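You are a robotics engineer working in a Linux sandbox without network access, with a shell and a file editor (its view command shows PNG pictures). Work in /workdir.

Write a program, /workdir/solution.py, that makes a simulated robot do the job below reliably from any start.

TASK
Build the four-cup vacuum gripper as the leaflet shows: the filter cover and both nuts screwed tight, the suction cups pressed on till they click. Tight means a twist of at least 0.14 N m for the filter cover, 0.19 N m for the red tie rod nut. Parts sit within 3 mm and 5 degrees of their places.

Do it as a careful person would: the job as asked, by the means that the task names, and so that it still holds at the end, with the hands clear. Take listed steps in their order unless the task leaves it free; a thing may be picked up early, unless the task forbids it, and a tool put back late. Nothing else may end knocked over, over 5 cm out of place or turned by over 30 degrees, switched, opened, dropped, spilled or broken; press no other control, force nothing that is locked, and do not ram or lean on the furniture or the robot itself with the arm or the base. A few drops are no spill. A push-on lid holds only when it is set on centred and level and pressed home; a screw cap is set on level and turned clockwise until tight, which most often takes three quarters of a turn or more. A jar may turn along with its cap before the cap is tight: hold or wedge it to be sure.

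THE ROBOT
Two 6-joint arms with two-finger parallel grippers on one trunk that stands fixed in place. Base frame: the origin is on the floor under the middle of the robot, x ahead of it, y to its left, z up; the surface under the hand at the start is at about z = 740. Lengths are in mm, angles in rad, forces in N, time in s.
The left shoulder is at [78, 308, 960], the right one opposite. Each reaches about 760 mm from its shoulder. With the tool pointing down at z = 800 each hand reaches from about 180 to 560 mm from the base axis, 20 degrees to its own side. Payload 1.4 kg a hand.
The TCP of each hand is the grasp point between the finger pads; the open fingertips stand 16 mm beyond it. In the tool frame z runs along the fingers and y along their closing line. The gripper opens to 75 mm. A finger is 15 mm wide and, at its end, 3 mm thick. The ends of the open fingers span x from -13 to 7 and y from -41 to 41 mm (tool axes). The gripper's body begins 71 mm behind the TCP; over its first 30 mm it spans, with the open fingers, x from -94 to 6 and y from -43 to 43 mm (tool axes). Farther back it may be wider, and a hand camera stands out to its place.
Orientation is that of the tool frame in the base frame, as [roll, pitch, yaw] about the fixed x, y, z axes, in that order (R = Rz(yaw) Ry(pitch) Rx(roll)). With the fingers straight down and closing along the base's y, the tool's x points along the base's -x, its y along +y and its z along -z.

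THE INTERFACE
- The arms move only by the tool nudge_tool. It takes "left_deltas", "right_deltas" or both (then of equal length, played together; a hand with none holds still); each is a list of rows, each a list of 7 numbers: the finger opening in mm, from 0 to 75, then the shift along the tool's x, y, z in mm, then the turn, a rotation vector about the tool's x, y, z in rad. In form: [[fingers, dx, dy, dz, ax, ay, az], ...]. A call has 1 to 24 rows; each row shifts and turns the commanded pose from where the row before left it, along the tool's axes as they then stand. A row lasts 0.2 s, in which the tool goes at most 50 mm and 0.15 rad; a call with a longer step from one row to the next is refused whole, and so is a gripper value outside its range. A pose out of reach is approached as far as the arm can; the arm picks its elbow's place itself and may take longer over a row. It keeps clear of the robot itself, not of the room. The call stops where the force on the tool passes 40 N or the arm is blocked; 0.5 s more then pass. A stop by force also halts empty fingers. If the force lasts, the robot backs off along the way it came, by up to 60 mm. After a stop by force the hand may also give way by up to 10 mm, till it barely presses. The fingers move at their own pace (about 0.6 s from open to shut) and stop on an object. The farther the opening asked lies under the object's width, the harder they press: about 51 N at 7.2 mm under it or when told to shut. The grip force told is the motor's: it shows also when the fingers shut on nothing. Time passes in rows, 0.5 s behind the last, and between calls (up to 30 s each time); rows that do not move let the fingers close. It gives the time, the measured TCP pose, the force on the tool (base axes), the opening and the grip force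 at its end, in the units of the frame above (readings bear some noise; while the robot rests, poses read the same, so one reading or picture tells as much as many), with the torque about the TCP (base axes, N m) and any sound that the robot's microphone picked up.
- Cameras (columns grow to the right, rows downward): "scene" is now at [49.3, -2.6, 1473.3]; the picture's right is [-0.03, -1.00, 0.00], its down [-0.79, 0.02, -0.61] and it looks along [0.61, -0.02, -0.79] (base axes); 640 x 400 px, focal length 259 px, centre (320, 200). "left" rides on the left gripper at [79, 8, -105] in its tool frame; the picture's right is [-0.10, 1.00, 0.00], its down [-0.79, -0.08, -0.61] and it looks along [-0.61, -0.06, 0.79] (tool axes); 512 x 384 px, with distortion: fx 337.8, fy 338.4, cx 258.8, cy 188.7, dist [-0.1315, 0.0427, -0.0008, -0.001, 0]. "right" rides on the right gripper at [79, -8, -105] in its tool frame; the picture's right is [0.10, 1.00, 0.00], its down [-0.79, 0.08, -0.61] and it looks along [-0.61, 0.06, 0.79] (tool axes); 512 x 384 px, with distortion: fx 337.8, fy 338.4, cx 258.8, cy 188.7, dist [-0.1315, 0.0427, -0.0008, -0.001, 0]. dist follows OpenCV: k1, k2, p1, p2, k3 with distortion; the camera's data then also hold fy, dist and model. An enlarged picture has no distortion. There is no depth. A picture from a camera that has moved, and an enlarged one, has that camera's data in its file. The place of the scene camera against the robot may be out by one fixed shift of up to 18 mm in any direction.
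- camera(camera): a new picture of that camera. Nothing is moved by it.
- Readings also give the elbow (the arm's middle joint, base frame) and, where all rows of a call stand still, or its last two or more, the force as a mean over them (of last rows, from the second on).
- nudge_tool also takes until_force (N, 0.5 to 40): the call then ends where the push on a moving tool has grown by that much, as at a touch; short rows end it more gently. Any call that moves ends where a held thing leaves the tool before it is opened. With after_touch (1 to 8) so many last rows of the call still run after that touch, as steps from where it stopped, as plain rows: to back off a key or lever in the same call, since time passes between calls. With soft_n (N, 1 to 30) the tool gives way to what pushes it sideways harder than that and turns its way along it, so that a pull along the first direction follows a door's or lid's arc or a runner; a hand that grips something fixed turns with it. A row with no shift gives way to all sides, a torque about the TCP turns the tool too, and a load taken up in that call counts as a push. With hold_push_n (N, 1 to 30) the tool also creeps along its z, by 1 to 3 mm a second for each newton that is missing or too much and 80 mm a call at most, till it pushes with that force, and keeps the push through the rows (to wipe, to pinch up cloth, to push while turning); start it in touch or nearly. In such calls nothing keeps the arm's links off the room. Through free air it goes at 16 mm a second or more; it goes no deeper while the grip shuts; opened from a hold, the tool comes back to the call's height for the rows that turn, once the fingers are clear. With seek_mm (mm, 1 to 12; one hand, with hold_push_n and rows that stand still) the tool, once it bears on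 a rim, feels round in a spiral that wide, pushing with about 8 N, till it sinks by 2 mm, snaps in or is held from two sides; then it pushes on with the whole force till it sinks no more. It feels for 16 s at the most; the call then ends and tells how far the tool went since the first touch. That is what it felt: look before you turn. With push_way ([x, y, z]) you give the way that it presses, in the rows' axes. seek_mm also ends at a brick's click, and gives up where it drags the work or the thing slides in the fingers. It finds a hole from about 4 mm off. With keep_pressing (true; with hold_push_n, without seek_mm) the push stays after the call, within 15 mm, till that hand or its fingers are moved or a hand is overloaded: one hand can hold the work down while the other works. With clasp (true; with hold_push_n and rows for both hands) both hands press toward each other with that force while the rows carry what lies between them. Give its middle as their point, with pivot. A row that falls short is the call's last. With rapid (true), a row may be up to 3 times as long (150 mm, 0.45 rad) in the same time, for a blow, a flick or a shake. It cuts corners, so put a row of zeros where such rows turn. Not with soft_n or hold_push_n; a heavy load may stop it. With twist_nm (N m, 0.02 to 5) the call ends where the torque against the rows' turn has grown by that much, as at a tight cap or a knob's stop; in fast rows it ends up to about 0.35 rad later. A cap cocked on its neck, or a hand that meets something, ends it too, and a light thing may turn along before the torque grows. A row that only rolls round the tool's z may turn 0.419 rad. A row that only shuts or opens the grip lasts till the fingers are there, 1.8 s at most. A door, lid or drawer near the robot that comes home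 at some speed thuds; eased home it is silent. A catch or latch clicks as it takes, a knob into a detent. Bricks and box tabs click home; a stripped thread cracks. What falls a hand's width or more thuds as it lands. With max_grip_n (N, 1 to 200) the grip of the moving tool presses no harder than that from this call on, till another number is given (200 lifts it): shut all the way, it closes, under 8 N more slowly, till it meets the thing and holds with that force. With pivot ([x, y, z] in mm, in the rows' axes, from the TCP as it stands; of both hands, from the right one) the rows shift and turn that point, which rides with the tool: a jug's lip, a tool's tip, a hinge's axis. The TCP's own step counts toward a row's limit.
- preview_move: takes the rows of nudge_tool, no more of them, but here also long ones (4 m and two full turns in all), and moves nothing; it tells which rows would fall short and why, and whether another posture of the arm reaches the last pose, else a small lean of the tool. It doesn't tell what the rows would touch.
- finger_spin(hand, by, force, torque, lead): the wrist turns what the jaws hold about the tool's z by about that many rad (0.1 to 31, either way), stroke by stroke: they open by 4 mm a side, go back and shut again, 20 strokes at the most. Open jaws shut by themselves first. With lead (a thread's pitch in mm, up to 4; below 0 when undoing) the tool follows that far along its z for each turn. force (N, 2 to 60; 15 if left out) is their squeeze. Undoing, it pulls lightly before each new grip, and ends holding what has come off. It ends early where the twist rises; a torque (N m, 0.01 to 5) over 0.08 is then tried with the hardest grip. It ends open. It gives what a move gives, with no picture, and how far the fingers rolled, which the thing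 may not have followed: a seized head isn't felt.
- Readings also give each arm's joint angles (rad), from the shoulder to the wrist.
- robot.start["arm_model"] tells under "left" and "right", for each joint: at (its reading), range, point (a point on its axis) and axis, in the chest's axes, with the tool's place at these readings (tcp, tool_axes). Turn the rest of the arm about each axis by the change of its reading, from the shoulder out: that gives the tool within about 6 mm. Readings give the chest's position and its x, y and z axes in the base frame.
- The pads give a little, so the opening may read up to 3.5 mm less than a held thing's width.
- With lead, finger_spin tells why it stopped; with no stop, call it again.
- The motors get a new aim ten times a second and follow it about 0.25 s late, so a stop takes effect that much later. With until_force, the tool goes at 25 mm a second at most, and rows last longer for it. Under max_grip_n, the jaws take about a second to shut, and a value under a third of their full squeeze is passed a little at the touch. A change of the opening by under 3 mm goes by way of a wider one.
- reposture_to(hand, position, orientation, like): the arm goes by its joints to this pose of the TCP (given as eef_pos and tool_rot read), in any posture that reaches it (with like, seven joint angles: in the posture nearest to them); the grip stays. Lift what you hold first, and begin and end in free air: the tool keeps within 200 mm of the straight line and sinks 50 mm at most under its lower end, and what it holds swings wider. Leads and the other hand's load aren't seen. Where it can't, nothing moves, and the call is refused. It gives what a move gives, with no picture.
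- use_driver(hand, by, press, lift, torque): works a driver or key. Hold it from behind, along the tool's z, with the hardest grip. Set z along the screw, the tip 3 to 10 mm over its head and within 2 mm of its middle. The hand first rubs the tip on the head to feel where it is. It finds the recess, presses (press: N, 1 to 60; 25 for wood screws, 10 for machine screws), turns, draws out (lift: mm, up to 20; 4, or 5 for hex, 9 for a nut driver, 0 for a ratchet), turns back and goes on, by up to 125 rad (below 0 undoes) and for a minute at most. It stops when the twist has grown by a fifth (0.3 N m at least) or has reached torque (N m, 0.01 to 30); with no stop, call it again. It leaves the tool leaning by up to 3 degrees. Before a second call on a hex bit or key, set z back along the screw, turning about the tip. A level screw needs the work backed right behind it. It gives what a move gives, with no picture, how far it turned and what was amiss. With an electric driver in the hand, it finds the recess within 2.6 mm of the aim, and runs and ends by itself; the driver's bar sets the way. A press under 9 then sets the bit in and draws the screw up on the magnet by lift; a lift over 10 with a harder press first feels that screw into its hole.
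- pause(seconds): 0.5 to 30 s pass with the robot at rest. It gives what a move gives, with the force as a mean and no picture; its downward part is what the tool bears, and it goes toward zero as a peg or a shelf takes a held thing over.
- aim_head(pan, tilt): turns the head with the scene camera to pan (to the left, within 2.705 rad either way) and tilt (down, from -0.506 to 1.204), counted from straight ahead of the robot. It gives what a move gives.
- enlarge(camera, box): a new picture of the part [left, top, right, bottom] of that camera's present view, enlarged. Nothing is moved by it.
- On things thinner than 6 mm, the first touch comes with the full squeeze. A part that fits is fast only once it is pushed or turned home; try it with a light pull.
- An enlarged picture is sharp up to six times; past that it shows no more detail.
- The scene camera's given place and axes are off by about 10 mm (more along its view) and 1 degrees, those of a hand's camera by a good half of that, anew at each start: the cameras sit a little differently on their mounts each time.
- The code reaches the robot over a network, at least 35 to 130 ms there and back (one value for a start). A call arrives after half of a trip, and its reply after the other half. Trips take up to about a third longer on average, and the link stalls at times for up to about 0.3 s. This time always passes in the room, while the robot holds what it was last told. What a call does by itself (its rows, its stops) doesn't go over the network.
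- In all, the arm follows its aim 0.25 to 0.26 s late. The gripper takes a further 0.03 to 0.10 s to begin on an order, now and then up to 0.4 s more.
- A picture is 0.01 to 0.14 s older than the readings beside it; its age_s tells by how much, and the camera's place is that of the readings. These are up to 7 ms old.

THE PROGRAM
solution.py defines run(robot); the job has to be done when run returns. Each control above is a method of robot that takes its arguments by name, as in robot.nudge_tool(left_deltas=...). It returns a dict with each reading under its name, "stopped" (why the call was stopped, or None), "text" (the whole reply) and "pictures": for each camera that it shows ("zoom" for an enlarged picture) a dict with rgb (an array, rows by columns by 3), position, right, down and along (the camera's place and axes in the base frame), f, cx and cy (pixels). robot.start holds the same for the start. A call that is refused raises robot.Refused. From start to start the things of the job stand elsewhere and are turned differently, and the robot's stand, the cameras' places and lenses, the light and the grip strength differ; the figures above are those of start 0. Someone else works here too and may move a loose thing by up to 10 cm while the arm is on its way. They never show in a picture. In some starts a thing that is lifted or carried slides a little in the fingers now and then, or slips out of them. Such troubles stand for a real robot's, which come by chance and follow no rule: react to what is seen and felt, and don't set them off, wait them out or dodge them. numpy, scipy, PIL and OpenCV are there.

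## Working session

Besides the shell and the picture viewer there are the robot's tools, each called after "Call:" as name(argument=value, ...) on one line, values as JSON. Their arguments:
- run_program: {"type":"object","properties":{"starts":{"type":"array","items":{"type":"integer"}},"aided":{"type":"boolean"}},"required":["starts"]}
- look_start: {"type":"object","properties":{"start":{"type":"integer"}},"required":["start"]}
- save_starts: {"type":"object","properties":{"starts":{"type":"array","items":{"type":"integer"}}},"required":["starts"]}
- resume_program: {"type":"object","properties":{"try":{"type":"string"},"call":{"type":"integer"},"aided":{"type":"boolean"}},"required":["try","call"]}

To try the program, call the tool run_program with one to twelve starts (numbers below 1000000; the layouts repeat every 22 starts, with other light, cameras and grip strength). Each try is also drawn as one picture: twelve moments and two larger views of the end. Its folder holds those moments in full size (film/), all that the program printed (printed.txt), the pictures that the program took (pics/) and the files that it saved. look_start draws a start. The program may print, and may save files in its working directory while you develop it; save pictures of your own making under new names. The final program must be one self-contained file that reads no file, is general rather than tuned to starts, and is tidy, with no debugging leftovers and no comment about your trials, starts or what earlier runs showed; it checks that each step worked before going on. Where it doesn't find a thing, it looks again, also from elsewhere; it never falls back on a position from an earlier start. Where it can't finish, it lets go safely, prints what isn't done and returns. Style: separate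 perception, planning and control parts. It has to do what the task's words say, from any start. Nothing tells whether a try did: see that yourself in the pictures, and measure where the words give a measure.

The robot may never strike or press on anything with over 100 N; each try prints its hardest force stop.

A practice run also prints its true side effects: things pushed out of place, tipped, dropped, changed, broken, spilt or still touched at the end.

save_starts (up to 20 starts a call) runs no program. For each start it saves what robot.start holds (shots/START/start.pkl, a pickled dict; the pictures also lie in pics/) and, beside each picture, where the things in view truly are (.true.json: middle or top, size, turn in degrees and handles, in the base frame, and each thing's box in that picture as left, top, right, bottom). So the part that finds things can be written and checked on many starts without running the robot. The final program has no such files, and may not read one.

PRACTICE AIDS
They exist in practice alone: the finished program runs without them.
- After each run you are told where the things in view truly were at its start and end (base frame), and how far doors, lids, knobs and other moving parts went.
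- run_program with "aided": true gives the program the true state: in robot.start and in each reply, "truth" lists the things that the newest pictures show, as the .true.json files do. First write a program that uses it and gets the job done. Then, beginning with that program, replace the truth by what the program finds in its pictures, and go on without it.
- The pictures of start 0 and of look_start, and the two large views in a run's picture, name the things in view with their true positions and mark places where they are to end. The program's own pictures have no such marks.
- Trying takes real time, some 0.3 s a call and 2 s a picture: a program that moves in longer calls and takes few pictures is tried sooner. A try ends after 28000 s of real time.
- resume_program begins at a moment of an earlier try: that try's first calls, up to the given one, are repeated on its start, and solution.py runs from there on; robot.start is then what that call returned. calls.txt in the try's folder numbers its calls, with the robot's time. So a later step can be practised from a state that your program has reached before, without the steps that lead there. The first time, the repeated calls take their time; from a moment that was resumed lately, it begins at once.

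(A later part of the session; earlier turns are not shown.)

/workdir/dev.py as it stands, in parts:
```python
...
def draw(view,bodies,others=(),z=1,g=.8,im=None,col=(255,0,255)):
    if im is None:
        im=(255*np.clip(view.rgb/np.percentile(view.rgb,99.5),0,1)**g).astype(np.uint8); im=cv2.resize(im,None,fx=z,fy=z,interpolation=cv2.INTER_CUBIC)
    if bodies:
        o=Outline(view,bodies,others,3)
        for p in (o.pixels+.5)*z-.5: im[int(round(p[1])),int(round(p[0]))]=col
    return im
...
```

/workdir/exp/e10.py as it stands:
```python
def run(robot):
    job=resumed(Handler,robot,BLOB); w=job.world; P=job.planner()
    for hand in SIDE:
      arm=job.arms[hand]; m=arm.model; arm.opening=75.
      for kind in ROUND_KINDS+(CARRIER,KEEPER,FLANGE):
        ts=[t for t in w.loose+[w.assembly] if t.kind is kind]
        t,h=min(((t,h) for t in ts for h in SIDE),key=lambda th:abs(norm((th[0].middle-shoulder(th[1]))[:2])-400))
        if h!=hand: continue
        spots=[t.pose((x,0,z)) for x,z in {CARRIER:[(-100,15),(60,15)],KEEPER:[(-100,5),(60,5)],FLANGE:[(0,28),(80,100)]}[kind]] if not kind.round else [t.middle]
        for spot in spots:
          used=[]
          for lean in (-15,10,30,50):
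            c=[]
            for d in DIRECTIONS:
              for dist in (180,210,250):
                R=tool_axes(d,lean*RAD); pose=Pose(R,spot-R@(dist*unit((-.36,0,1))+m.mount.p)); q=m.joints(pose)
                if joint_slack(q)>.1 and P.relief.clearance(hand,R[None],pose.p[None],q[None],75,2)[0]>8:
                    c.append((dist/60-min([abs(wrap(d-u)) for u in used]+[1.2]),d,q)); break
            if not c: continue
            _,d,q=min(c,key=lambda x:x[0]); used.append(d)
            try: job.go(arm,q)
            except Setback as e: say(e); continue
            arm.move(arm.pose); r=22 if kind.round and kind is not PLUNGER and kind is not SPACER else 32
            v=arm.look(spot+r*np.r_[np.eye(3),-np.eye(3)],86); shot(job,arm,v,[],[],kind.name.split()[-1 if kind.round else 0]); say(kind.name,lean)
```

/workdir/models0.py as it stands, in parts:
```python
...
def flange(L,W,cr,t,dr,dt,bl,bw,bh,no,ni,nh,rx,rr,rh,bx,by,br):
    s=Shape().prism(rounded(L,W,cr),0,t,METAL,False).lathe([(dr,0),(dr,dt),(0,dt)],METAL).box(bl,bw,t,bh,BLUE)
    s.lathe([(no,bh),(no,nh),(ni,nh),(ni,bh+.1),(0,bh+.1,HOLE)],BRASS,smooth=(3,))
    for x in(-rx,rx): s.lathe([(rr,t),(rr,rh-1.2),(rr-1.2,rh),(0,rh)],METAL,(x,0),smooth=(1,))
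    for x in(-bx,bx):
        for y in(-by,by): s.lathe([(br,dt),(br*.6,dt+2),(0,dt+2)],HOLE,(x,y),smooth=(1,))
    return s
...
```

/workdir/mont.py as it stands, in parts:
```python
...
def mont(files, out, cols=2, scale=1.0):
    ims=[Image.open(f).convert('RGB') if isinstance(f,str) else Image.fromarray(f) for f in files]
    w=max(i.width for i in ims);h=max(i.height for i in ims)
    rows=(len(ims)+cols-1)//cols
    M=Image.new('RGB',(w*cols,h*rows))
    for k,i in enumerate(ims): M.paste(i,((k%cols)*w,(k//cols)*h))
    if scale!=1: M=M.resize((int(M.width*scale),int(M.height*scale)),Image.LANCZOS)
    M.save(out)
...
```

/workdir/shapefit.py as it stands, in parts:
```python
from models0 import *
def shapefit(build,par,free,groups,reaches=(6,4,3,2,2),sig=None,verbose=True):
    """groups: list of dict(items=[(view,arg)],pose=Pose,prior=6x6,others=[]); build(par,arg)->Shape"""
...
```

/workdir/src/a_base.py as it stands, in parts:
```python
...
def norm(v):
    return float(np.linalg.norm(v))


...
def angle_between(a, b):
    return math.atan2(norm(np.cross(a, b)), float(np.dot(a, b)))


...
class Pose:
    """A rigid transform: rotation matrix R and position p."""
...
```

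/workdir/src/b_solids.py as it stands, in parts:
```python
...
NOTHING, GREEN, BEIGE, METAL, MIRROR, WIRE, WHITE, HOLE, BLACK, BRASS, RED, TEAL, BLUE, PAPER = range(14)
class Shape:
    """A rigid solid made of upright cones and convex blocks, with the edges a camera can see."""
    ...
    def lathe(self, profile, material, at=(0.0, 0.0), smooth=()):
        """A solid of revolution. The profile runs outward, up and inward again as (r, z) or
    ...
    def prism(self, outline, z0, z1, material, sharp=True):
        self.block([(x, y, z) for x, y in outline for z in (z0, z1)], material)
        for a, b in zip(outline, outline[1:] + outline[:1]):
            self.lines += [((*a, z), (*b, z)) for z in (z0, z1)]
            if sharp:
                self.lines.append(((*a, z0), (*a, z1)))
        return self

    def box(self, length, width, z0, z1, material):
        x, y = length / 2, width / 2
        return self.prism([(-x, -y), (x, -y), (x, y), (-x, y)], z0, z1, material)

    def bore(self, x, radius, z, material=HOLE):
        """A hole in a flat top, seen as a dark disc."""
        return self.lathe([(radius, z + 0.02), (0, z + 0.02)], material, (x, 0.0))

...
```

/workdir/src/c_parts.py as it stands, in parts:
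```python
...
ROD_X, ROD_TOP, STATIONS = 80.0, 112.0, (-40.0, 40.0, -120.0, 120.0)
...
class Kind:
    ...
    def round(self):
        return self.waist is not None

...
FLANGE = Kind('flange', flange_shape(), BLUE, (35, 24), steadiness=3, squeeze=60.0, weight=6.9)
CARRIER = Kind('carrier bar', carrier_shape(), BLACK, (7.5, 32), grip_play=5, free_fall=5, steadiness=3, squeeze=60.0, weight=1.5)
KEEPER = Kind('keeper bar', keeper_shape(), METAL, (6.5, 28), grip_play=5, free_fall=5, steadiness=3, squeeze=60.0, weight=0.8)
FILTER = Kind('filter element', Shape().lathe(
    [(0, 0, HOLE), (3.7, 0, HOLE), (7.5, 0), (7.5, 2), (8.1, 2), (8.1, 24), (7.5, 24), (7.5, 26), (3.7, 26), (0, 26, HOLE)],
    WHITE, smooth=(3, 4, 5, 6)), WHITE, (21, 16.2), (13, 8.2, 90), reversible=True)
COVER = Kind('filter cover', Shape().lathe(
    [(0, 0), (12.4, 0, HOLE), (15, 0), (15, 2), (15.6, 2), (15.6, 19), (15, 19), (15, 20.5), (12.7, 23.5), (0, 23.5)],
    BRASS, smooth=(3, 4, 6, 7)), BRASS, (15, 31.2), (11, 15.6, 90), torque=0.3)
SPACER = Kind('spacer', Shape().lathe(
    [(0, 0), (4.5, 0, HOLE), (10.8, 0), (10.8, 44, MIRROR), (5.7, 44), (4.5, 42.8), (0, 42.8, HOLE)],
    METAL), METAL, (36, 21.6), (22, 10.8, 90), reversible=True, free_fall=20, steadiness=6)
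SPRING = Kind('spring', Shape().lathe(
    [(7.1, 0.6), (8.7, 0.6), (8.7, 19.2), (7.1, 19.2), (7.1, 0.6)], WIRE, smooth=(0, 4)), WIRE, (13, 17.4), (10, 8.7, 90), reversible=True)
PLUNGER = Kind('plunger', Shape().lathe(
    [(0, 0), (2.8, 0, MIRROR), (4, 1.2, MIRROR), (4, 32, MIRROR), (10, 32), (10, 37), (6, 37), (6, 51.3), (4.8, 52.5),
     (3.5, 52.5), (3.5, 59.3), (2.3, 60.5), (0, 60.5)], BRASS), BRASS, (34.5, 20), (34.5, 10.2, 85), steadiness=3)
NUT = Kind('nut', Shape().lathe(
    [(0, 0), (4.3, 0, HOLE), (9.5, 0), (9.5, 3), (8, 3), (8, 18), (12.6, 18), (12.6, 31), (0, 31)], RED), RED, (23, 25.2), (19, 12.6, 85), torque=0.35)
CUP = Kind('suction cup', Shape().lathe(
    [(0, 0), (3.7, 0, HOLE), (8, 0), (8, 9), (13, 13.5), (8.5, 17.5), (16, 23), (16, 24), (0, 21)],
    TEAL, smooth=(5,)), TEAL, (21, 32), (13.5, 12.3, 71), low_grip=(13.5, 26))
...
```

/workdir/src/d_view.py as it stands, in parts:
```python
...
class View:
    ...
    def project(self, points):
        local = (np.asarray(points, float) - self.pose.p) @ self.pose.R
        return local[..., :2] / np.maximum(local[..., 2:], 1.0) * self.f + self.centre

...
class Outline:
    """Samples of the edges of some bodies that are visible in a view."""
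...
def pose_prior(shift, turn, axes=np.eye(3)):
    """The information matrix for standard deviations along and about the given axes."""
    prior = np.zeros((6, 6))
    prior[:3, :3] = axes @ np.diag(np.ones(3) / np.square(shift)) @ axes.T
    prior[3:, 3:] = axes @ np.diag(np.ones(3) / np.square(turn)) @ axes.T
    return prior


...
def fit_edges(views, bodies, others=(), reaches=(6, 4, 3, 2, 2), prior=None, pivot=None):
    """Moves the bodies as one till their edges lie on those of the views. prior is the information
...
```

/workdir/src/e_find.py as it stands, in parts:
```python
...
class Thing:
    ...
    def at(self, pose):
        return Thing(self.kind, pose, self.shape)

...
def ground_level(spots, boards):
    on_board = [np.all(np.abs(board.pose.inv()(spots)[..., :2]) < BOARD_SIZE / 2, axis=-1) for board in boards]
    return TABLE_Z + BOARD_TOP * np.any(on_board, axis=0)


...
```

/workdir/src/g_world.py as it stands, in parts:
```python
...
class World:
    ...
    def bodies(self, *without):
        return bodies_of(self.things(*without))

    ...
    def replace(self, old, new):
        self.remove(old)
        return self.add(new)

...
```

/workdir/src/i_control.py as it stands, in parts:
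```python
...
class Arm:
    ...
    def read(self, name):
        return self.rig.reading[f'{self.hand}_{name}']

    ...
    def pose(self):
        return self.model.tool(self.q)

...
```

View /workdir/tmp/a.png

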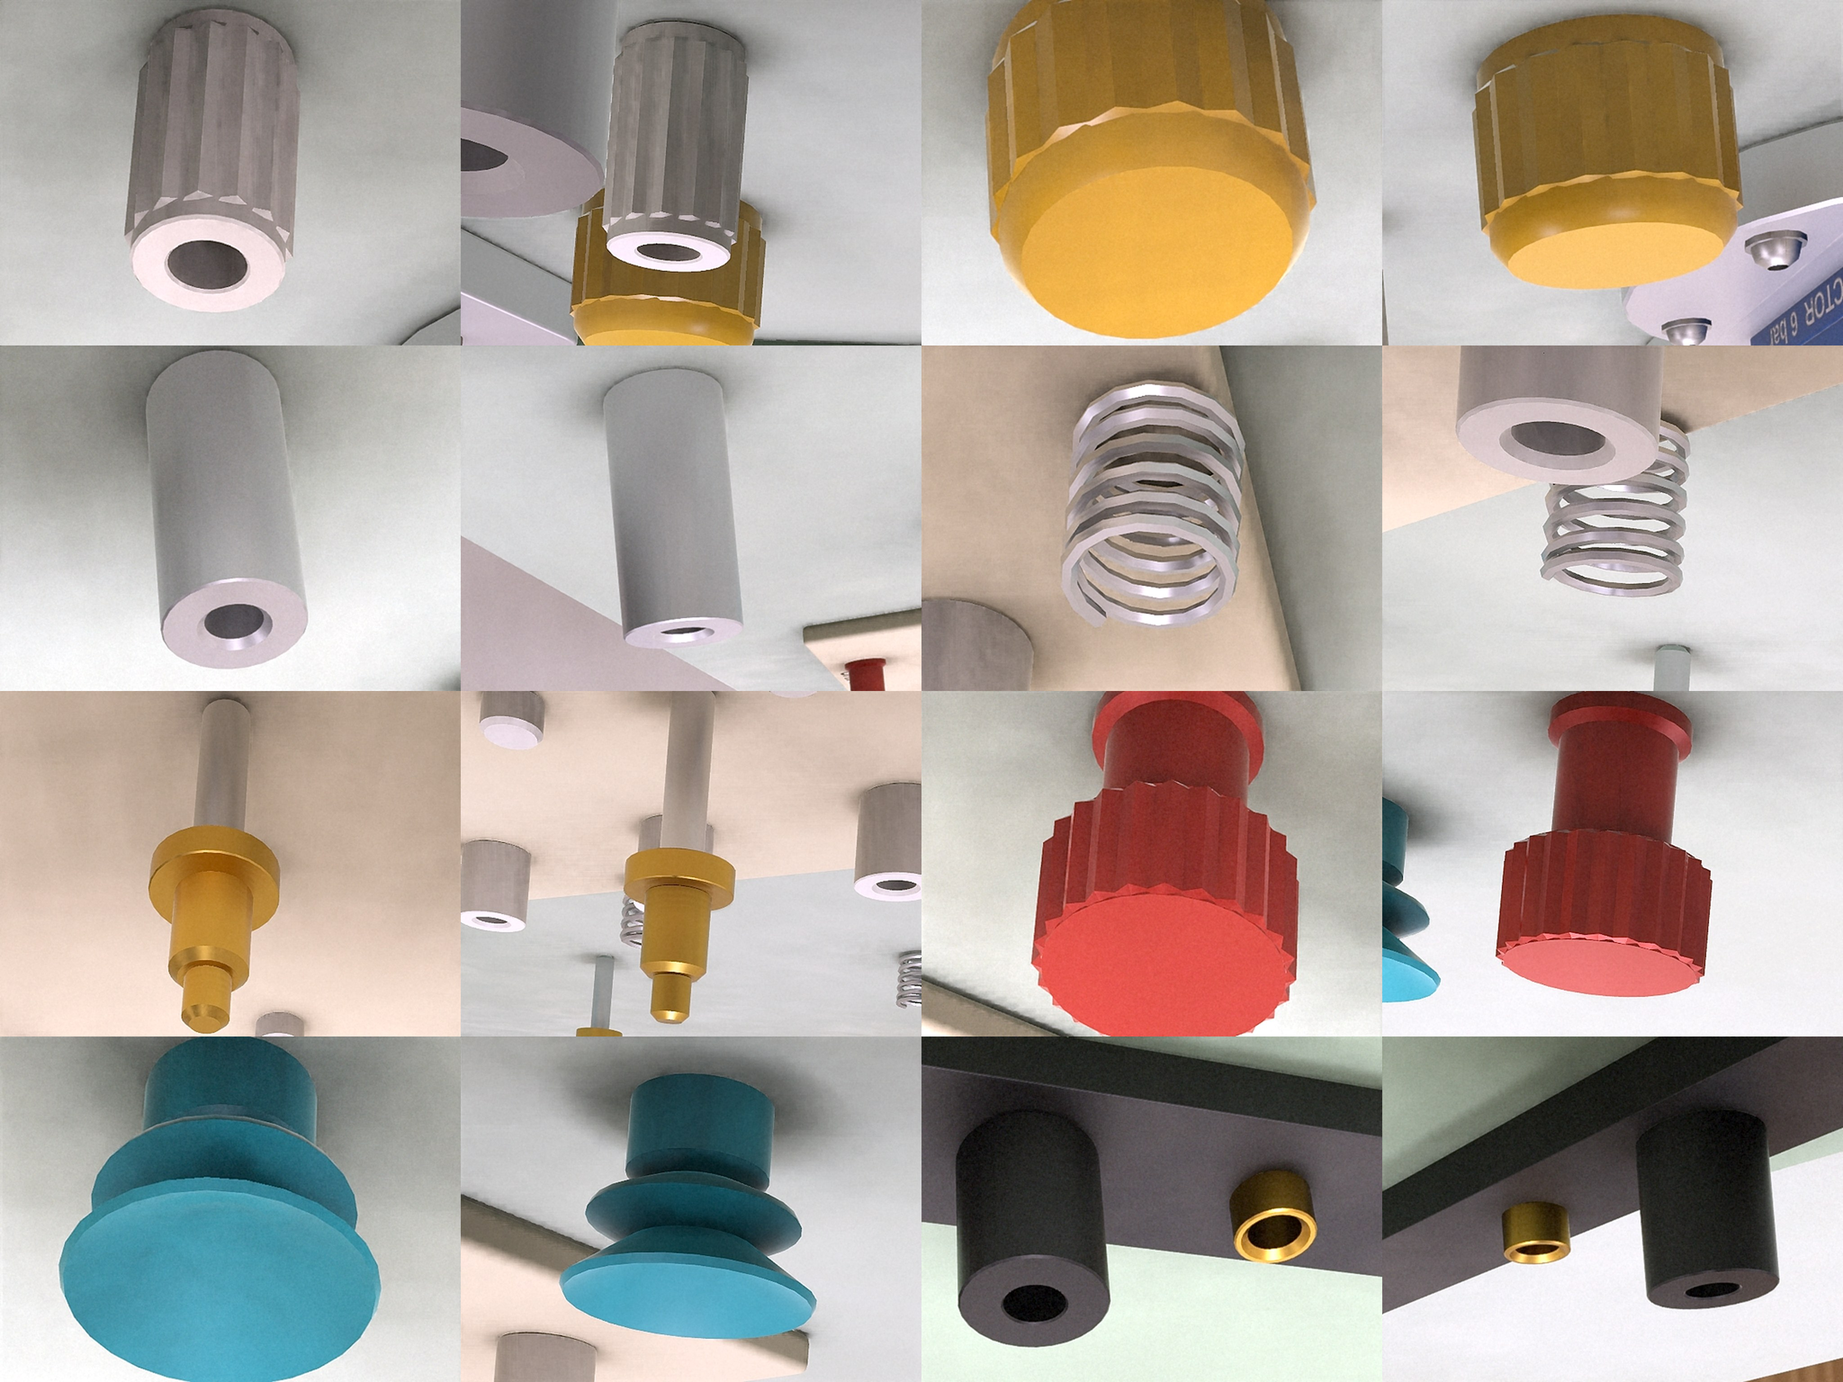

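```bash
cd /workdir && sed -i 's/^from models0 import \*/from dev import */' shapefit.py && cat > tmp/dims.py <<'E'
from shapefit import *
L=lambda prof,m,sm=(),at=(0,0): Shape().lathe(prof,m,at,smooth=sm)
class NS(dict):
    __getattr__=dict.get
def carrier(p):
    s=Shape().box(p.L,p.W,0,p.t,BLACK)
    for x in (-80,80): s.lathe([(p.rb,p.t),(p.rb,p.H),(p.rh,p.H),(0,p.H)],BLACK,(x,0))
    for x in STATIONS: s.lathe([(p.ro,p.t),(p.ro,p.zb),(p.rc,p.zb),(p.ri,p.zi),(0,p.zi-.01,HOLE)],BRASS,(x,0))
    return s
def keeper(p):
    s=Shape().box(p.L,p.W,0,p.t,METAL)
    for x in (-80,80)+STATIONS: s.bore(x,p.rs if x in STATIONS else p.rr,p.t)
    return s
M={
'element':(FILTER,dict(re=7.5,rr=8.1,z1=2,z2=24,H=26,rb=3.7),lambda p:L([(0,0),(p.rb,0),(p.re,0),(p.re,p.z1),(p.rr,p.z1),(p.rr,p.z2),(p.re,p.z2),(p.re,p.H),(p.rb,p.H),(0,p.H)],WHITE,(3,4,5,6))),
'cover':(COVER,dict(r0=15,rr=15.6,z1=3,z2=18,z3=20.5,rt=13,H=23.5),lambda p:L([(0,0),(p.r0,0),(p.r0,p.z1),(p.rr,p.z1),(p.rr,p.z2),(p.r0,p.z2),(p.r0,p.z3),(p.rt,p.H),(0,p.H)],BRASS,(2,3,5,6))),
'spacer':(SPACER,dict(r=10.8,H=44,rc=5.7,rb=4.5,zb=42.8),lambda p:L([(0,0),(p.r,0),(p.r,p.H),(p.rc,p.H),(p.rb,p.zb),(0,p.zb)],METAL)),
'spring':(SPRING,dict(ri=7.1,ro=8.7,z0=.6,z1=19.2),lambda p:L([(p.ri,p.z0),(p.ro,p.z0),(p.ro,p.z1),(p.ri,p.z1),(p.ri,p.z0)],WIRE,(0,4))),
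'plunger':(PLUNGER,dict(r0=3.2,z0=.8,rs=4,z1=32,rc=10,z2=37,rm=6,z3=51.3,r4=4.8,z4=52.5,rt=3.5,z5=59.3,r6=2.3,H=60.5),lambda p:L([(0,0),(p.r0,0),(p.rs,p.z0),(p.rs,p.z1),(p.rc,p.z1),(p.rc,p.z2),(p.rm,p.z2),(p.rm,p.z3),(p.r4,p.z4),(p.rt,p.z4),(p.rt,p.z5),(p.r6,p.H),(0,p.H)],BRASS)),
'nut':(NUT,dict(rf=9.5,z1=3,rn=8,z2=18,rr=12.6,z3=30,rt=12,H=31),lambda p:L([(0,0),(p.rf,0),(p.rf,p.z1),(p.rn,p.z1),(p.rn,p.z2),(p.rr,p.z2),(p.rr,p.z3),(p.rt,p.H),(0,p.H)],RED,(6,))),
'cup':(CUP,dict(r0=8,z1=9,r2=6.5,z2=10,r3=13,z3=13.5,r4=8,z4=17,r5=16,z5=23,r6=15.6,H=24),lambda p:L([(0,0),(p.r0,0),(p.r0,p.z1),(p.r2,p.z2),(p.r3,p.z3),(p.r4,p.z4),(p.r5,p.z5),(p.r6,p.H),(0,22)],TEAL,(3,5))),
'carrier':(CARRIER,dict(L=270,W=32,t=10,rb=11,H=36,rh=4.5,ro=6.5,zb=16.5,rc=5.7,ri=4.5,zi=15.3),carrier),
'keeper':(KEEPER,dict(L=270,W=28,t=8,rs=6.5,rr=4.5),keeper)}
ims=[]
for name in sys.argv[1:]:
    kind,par,f=M[name]; G=[]
    for fn in sorted(glob.glob(f'runs/017_start5/v*_{name}.pkl')):
        w,m,v,d,_=rec(fn); t=min((t for t in w.loose if t.kind is kind),key=lambda t:angle_between(t.middle-v.pose.p,v.pose.axis)+(norm(v.project(t.middle)-v.size/2)/1000))
        if name=='spring' and '0216' in fn: continue
        oth=w.bodies(t); pr=pose_prior((3,3,.7),(.006,.006,.02))
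        t=t.at(Pose(t.pose.R if not kind.round else None,t.pose.p if not kind.round else (*t.pose.p[:2],ground_level(t.pose.p,w.boards))))
        ft=fit_edges([v],[(f(NS(par)),t.pose)],oth,(48,32,24,16,12,8),pr,t.pose.p)
        G.append(dict(items=[(v,0)],pose=ft.motion*t.pose,start=t.pose,prior=pr,others=oth))
    print(name); par=shapefit(lambda p,a:f(NS(p)),par,[k for k in par if k!='L'],G,(8,8,6,6,4,4,3,3,2,2))
    print([round(g['pose'].p[2]-g['start'].p[2],1) for g in G])
    for g in G[-4:]:
        v=g['items'][0][0]; im=draw(v,None,g=.6 if name=='carrier' else .8)
        for p in Outline(v,[(f(NS(par)),g['pose'])],g['others'],4).pixels: cv2.circle(im,(int(round(p[0])),int(round(p[1]))),1,(255,0,255) if name!='nut' else (0,255,0),-1)
        ims.append(im)
mont(ims,'tmp/a.png',4,.9)
E
./py tmp/dims.py element cover spacer plunger nut cup carrier keeper spring 2>&1 | grep -v "^\[0"; ./py tmp/dims.py cover plunger cup carrier >/dev/null
```

```text
element
re=7.72(0.02), rr=8.43(0.02), z1=2.00(1.50), z2=24.00(1.50), H=26.06(0.10), rb=3.95(0.01)
[np.float64(0.4), np.float64(-0.2), np.float64(-0.2), np.float64(-0.3)]
cover
r0=15.48(0.05), rr=15.92(0.04), z1=3.00(1.50), z2=18.49(0.06), z3=20.20(0.15), rt=13.48(0.03), H=23.51(0.07)
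[np.float64(-0.2), np.float64(0.2), np.float64(0.2), np.float64(-0.5)]
spacer
r=10.88(0.03), H=43.73(0.12), rc=5.73(0.02), rb=4.48(0.02), zb=42.75(0.13)
[np.float64(-1.8), np.float64(1.6), np.float64(0.3), np.float64(0.2)]
plunger
r0=4.03(0.11), z0=0.01(0.22), rs=4.04(0.03), z1=31.91(0.20), rc=10.00(0.03), z2=37.02(0.20), rm=6.06(0.02), z3=50.61(0.21), r4=4.66(0.03), z4=52.11(0.21), rt=3.54(0.02), z5=58.89(0.22), r6=2.34(0.03), H=60.14(0.22)
[np.float64(0.0), np.float64(0.2), np.float64(0.0), np.float64(-0.6)]
nut
rf=8.97(0.04), z1=2.93(0.06), rn=7.45(0.03), z2=18.57(0.08), rr=12.88(0.03), z3=30.00(1.50), rt=12.01(0.03), H=30.82(0.10)
[np.float64(0.7), np.float64(-0.7), np.float64(0.3), np.float64(-1.1)]
cup
r0=8.15(0.05), z1=8.84(0.13), r2=6.87(1.25), z2=9.43(0.83), r3=13.64(0.04), z3=13.90(0.13), r4=8.13(0.40), z4=16.97(0.32), r5=16.08(0.04), z5=22.90(0.13), r6=15.70(0.04), H=24.09(0.13)
[np.float64(1.1), np.float64(-0.4), np.float64(-0.8), np.float64(-0.2)]
carrier
W=32.03(0.04), t=9.81(0.03), rb=10.99(0.01), H=35.52(0.06), rh=4.56(0.03), ro=6.45(0.02), zb=17.27(0.06), rc=5.58(0.03), ri=4.33(0.04), zi=15.84(0.10)
[np.float64(0.8), np.float64(0.2), np.float64(1.0), np.float64(0.3), np.float64(1.3), np.float64(-0.1), np.float64(-0.1), np.float64(-0.2)]
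keeper
W=27.84(0.03), t=7.77(0.04), rs=6.78(0.01), rr=4.68(0.02)
[np.float64(0.3), np.float64(-0.1), np.float64(-0.0), np.float64(-0.0), np.float64(0.3), np.float64(0.3), np.float64(0.3), np.float64(-0.4)]
spring
ri=6.93(0.05), ro=8.69(0.06), z0=1.24(0.98), z1=18.93(0.87)
[np.float64(-0.5), np.float64(0.2), np.float64(0.4)]
```

View /workdir/tmp/a.png

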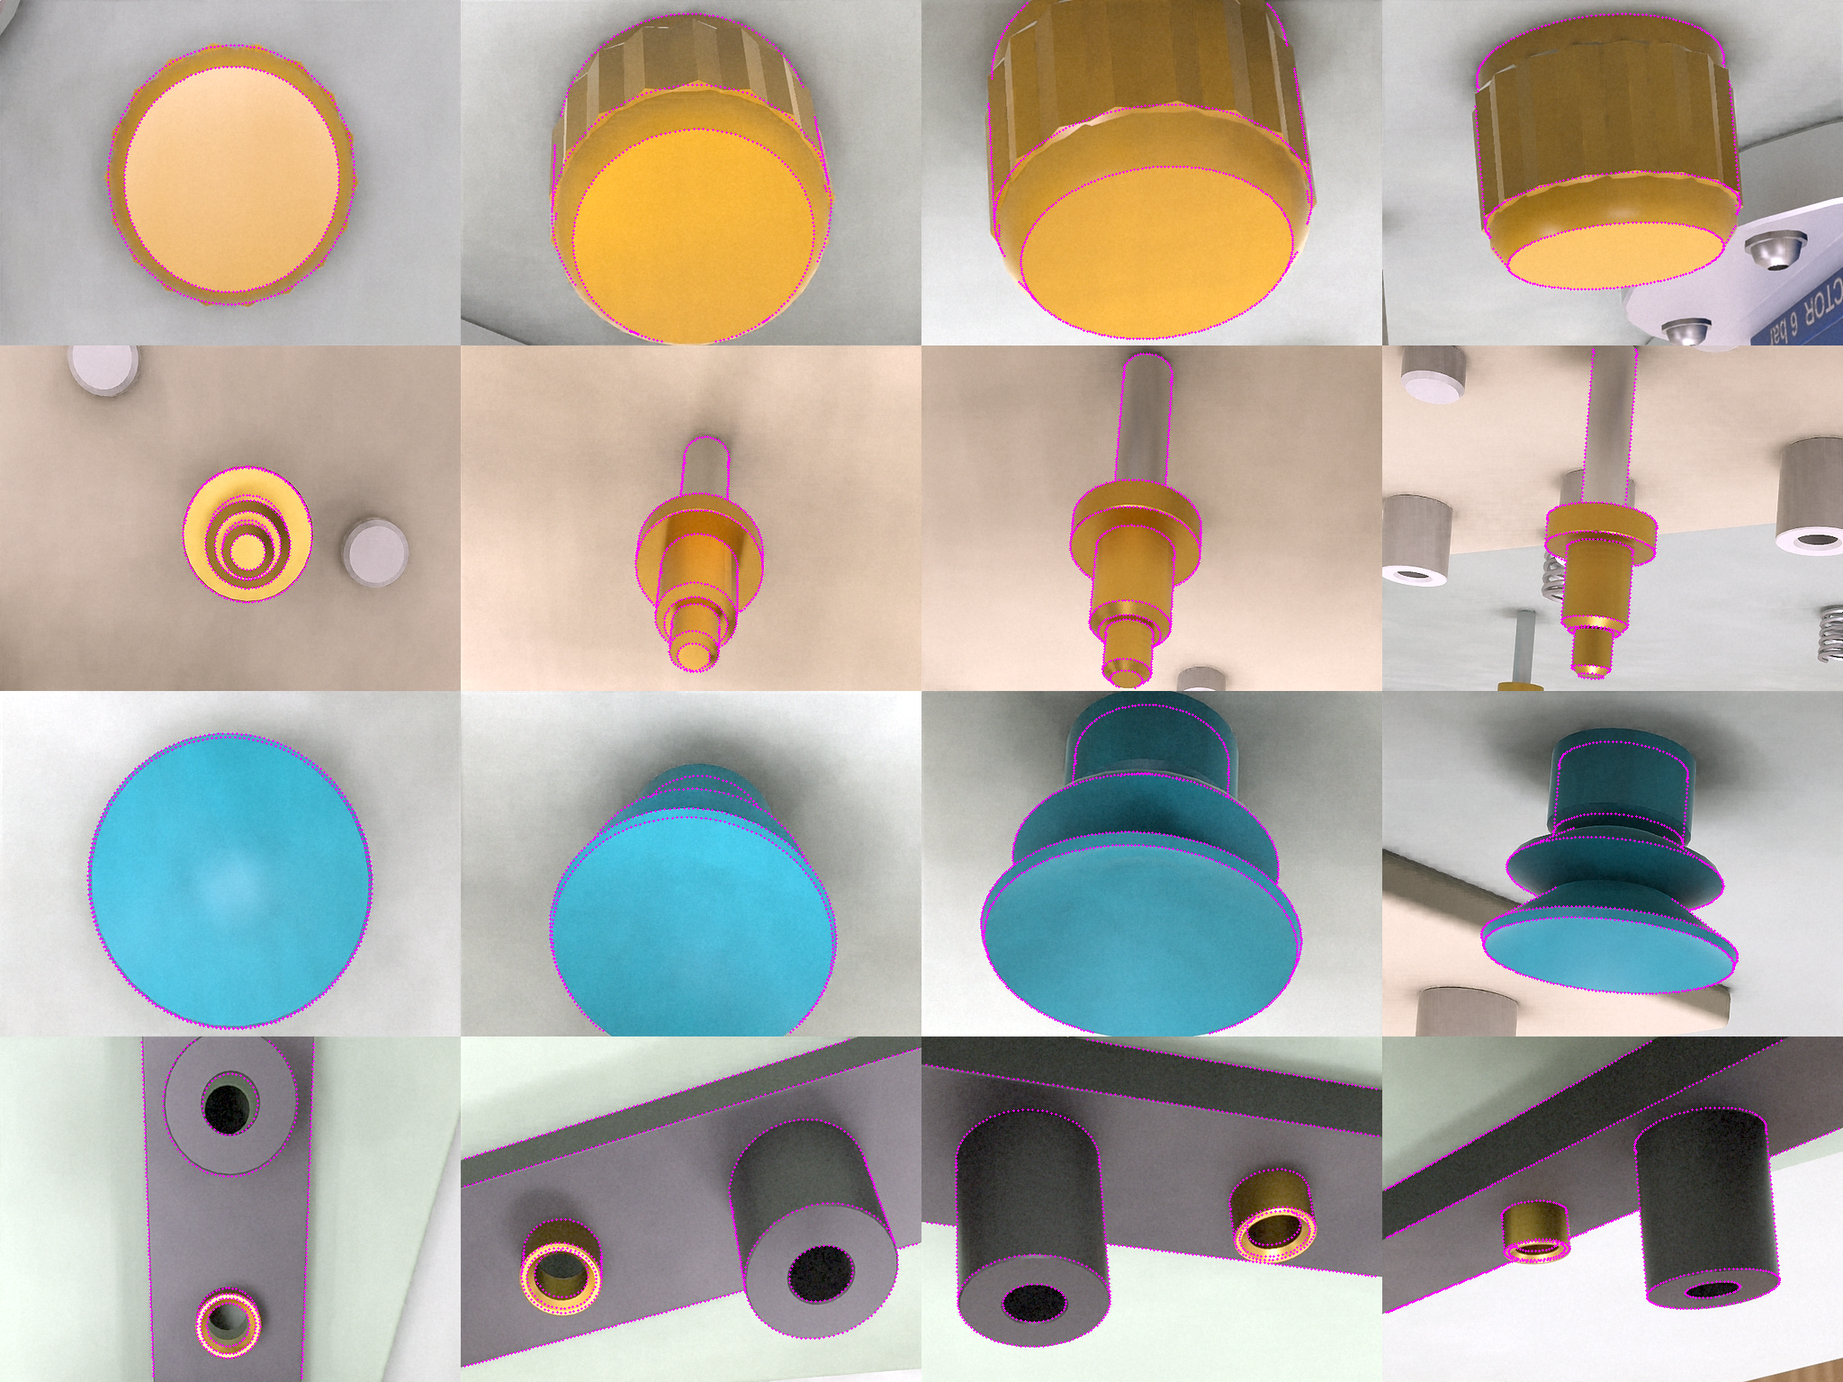

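```bash
cd /workdir && python3 - <<'E'
s=open('tmp/dims.py').read()
s=s.replace("dict(r0=8,z1=9,r2=6.5,z2=10,r3=13,z3=13.5,r4=8,z4=17,r5=16,z5=23,r6=15.6,H=24)","dict(r0=9,z1=9.5,r2=8,z2=11,r3=13.6,z3=14.5,r4=8,z4=17.5,r5=16,z5=23.3,r6=15.7,H=24.5)")
s=s.replace("M={","""def flange(p):
    corners = [(sx * (100-p.cr) + p.cr * math.cos(a), sy * (p.hw-p.cr) + p.cr * math.sin(a)) for k, (sx, sy) in enumerate(((1, 1), (-1, 1), (-1, -1), (1, -1))) for a in np.linspace(k, k + 1, 4) * math.pi / 2]
    s = Shape().prism(corners, 0, p.t, METAL, sharp=False).lathe([(p.R, 0), (p.R, p.td), (0, p.td)], METAL)
    s.box(p.bl, p.bw, p.t, p.bt, BLUE)
    s.lathe([(p.ro, p.bt), (p.ro, p.nt), (p.rc, p.nt), (p.ri, p.zi), (0, p.zi-.01, HOLE)], BRASS)
    for x in (-80, 80): s.lathe([(p.rr, p.t), (p.rr, p.zc), (p.rt, p.H), (0, p.H)], MIRROR, (x, 0))
    return s
M={'flange':(FLANGE,dict(cr=10,hw=24,t=12,R=52,td=11.5,bl=70,bw=38,bt=28,ro=12,nt=35,rc=10.5,ri=9,zi=33.5,rr=4,zc=110.8,rt=2.8,H=112),flange),""").replace("for t in w.loose if t.kind is kind","for t in w.loose+[w.assembly] if t.kind is kind").replace("G[-4:]","G[-6:] if name=='flange' else G[-2:]")
open('tmp/dims.py','w').write(s)
E
./py tmp/dims.py cup flange nut spring | grep -v "^\[0"
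```

```text
cup
r0=8.98(0.03), z1=10.23(0.06), r2=7.90(1.24), z2=11.14(0.86), r3=13.54(0.04), z3=15.04(0.06), r4=8.09(0.53), z4=18.11(0.40), r5=15.95(0.04), z5=23.94(0.08), r6=15.68(0.04), H=25.17(0.08)
[np.float64(1.4), np.float64(-0.2), np.float64(-1.2), np.float64(-0.8)]
flange
cr=11.10(0.20), hw=25.23(0.03), t=11.95(0.27), R=51.66(0.08), td=11.32(0.30), bl=71.71(0.09), bw=38.09(0.06), bt=27.53(0.26), ro=11.79(0.02), nt=33.76(0.26), rc=10.18(0.03), ri=8.97(0.03), zi=32.46(0.26), rr=4.02(0.02), zc=110.27(0.33), rt=3.01(0.03), H=111.75(0.33)
[np.float64(-0.2), np.float64(-0.3), np.float64(-0.1), np.float64(-0.6), np.float64(0.1), np.float64(-0.2), np.float64(-0.6), np.float64(1.2)]
nut
rf=8.97(0.04), z1=2.93(0.06), rn=7.45(0.03), z2=18.57(0.08), rr=12.88(0.03), z3=30.00(1.50), rt=12.01(0.03), H=30.82(0.10)
[np.float64(0.7), np.float64(-0.7), np.float64(0.3), np.float64(-1.1)]
spring
ri=6.93(0.05), ro=8.69(0.06), z0=1.24(0.98), z1=18.93(0.87)
[np.float64(-0.5), np.float64(0.2), np.float64(0.4)]
```

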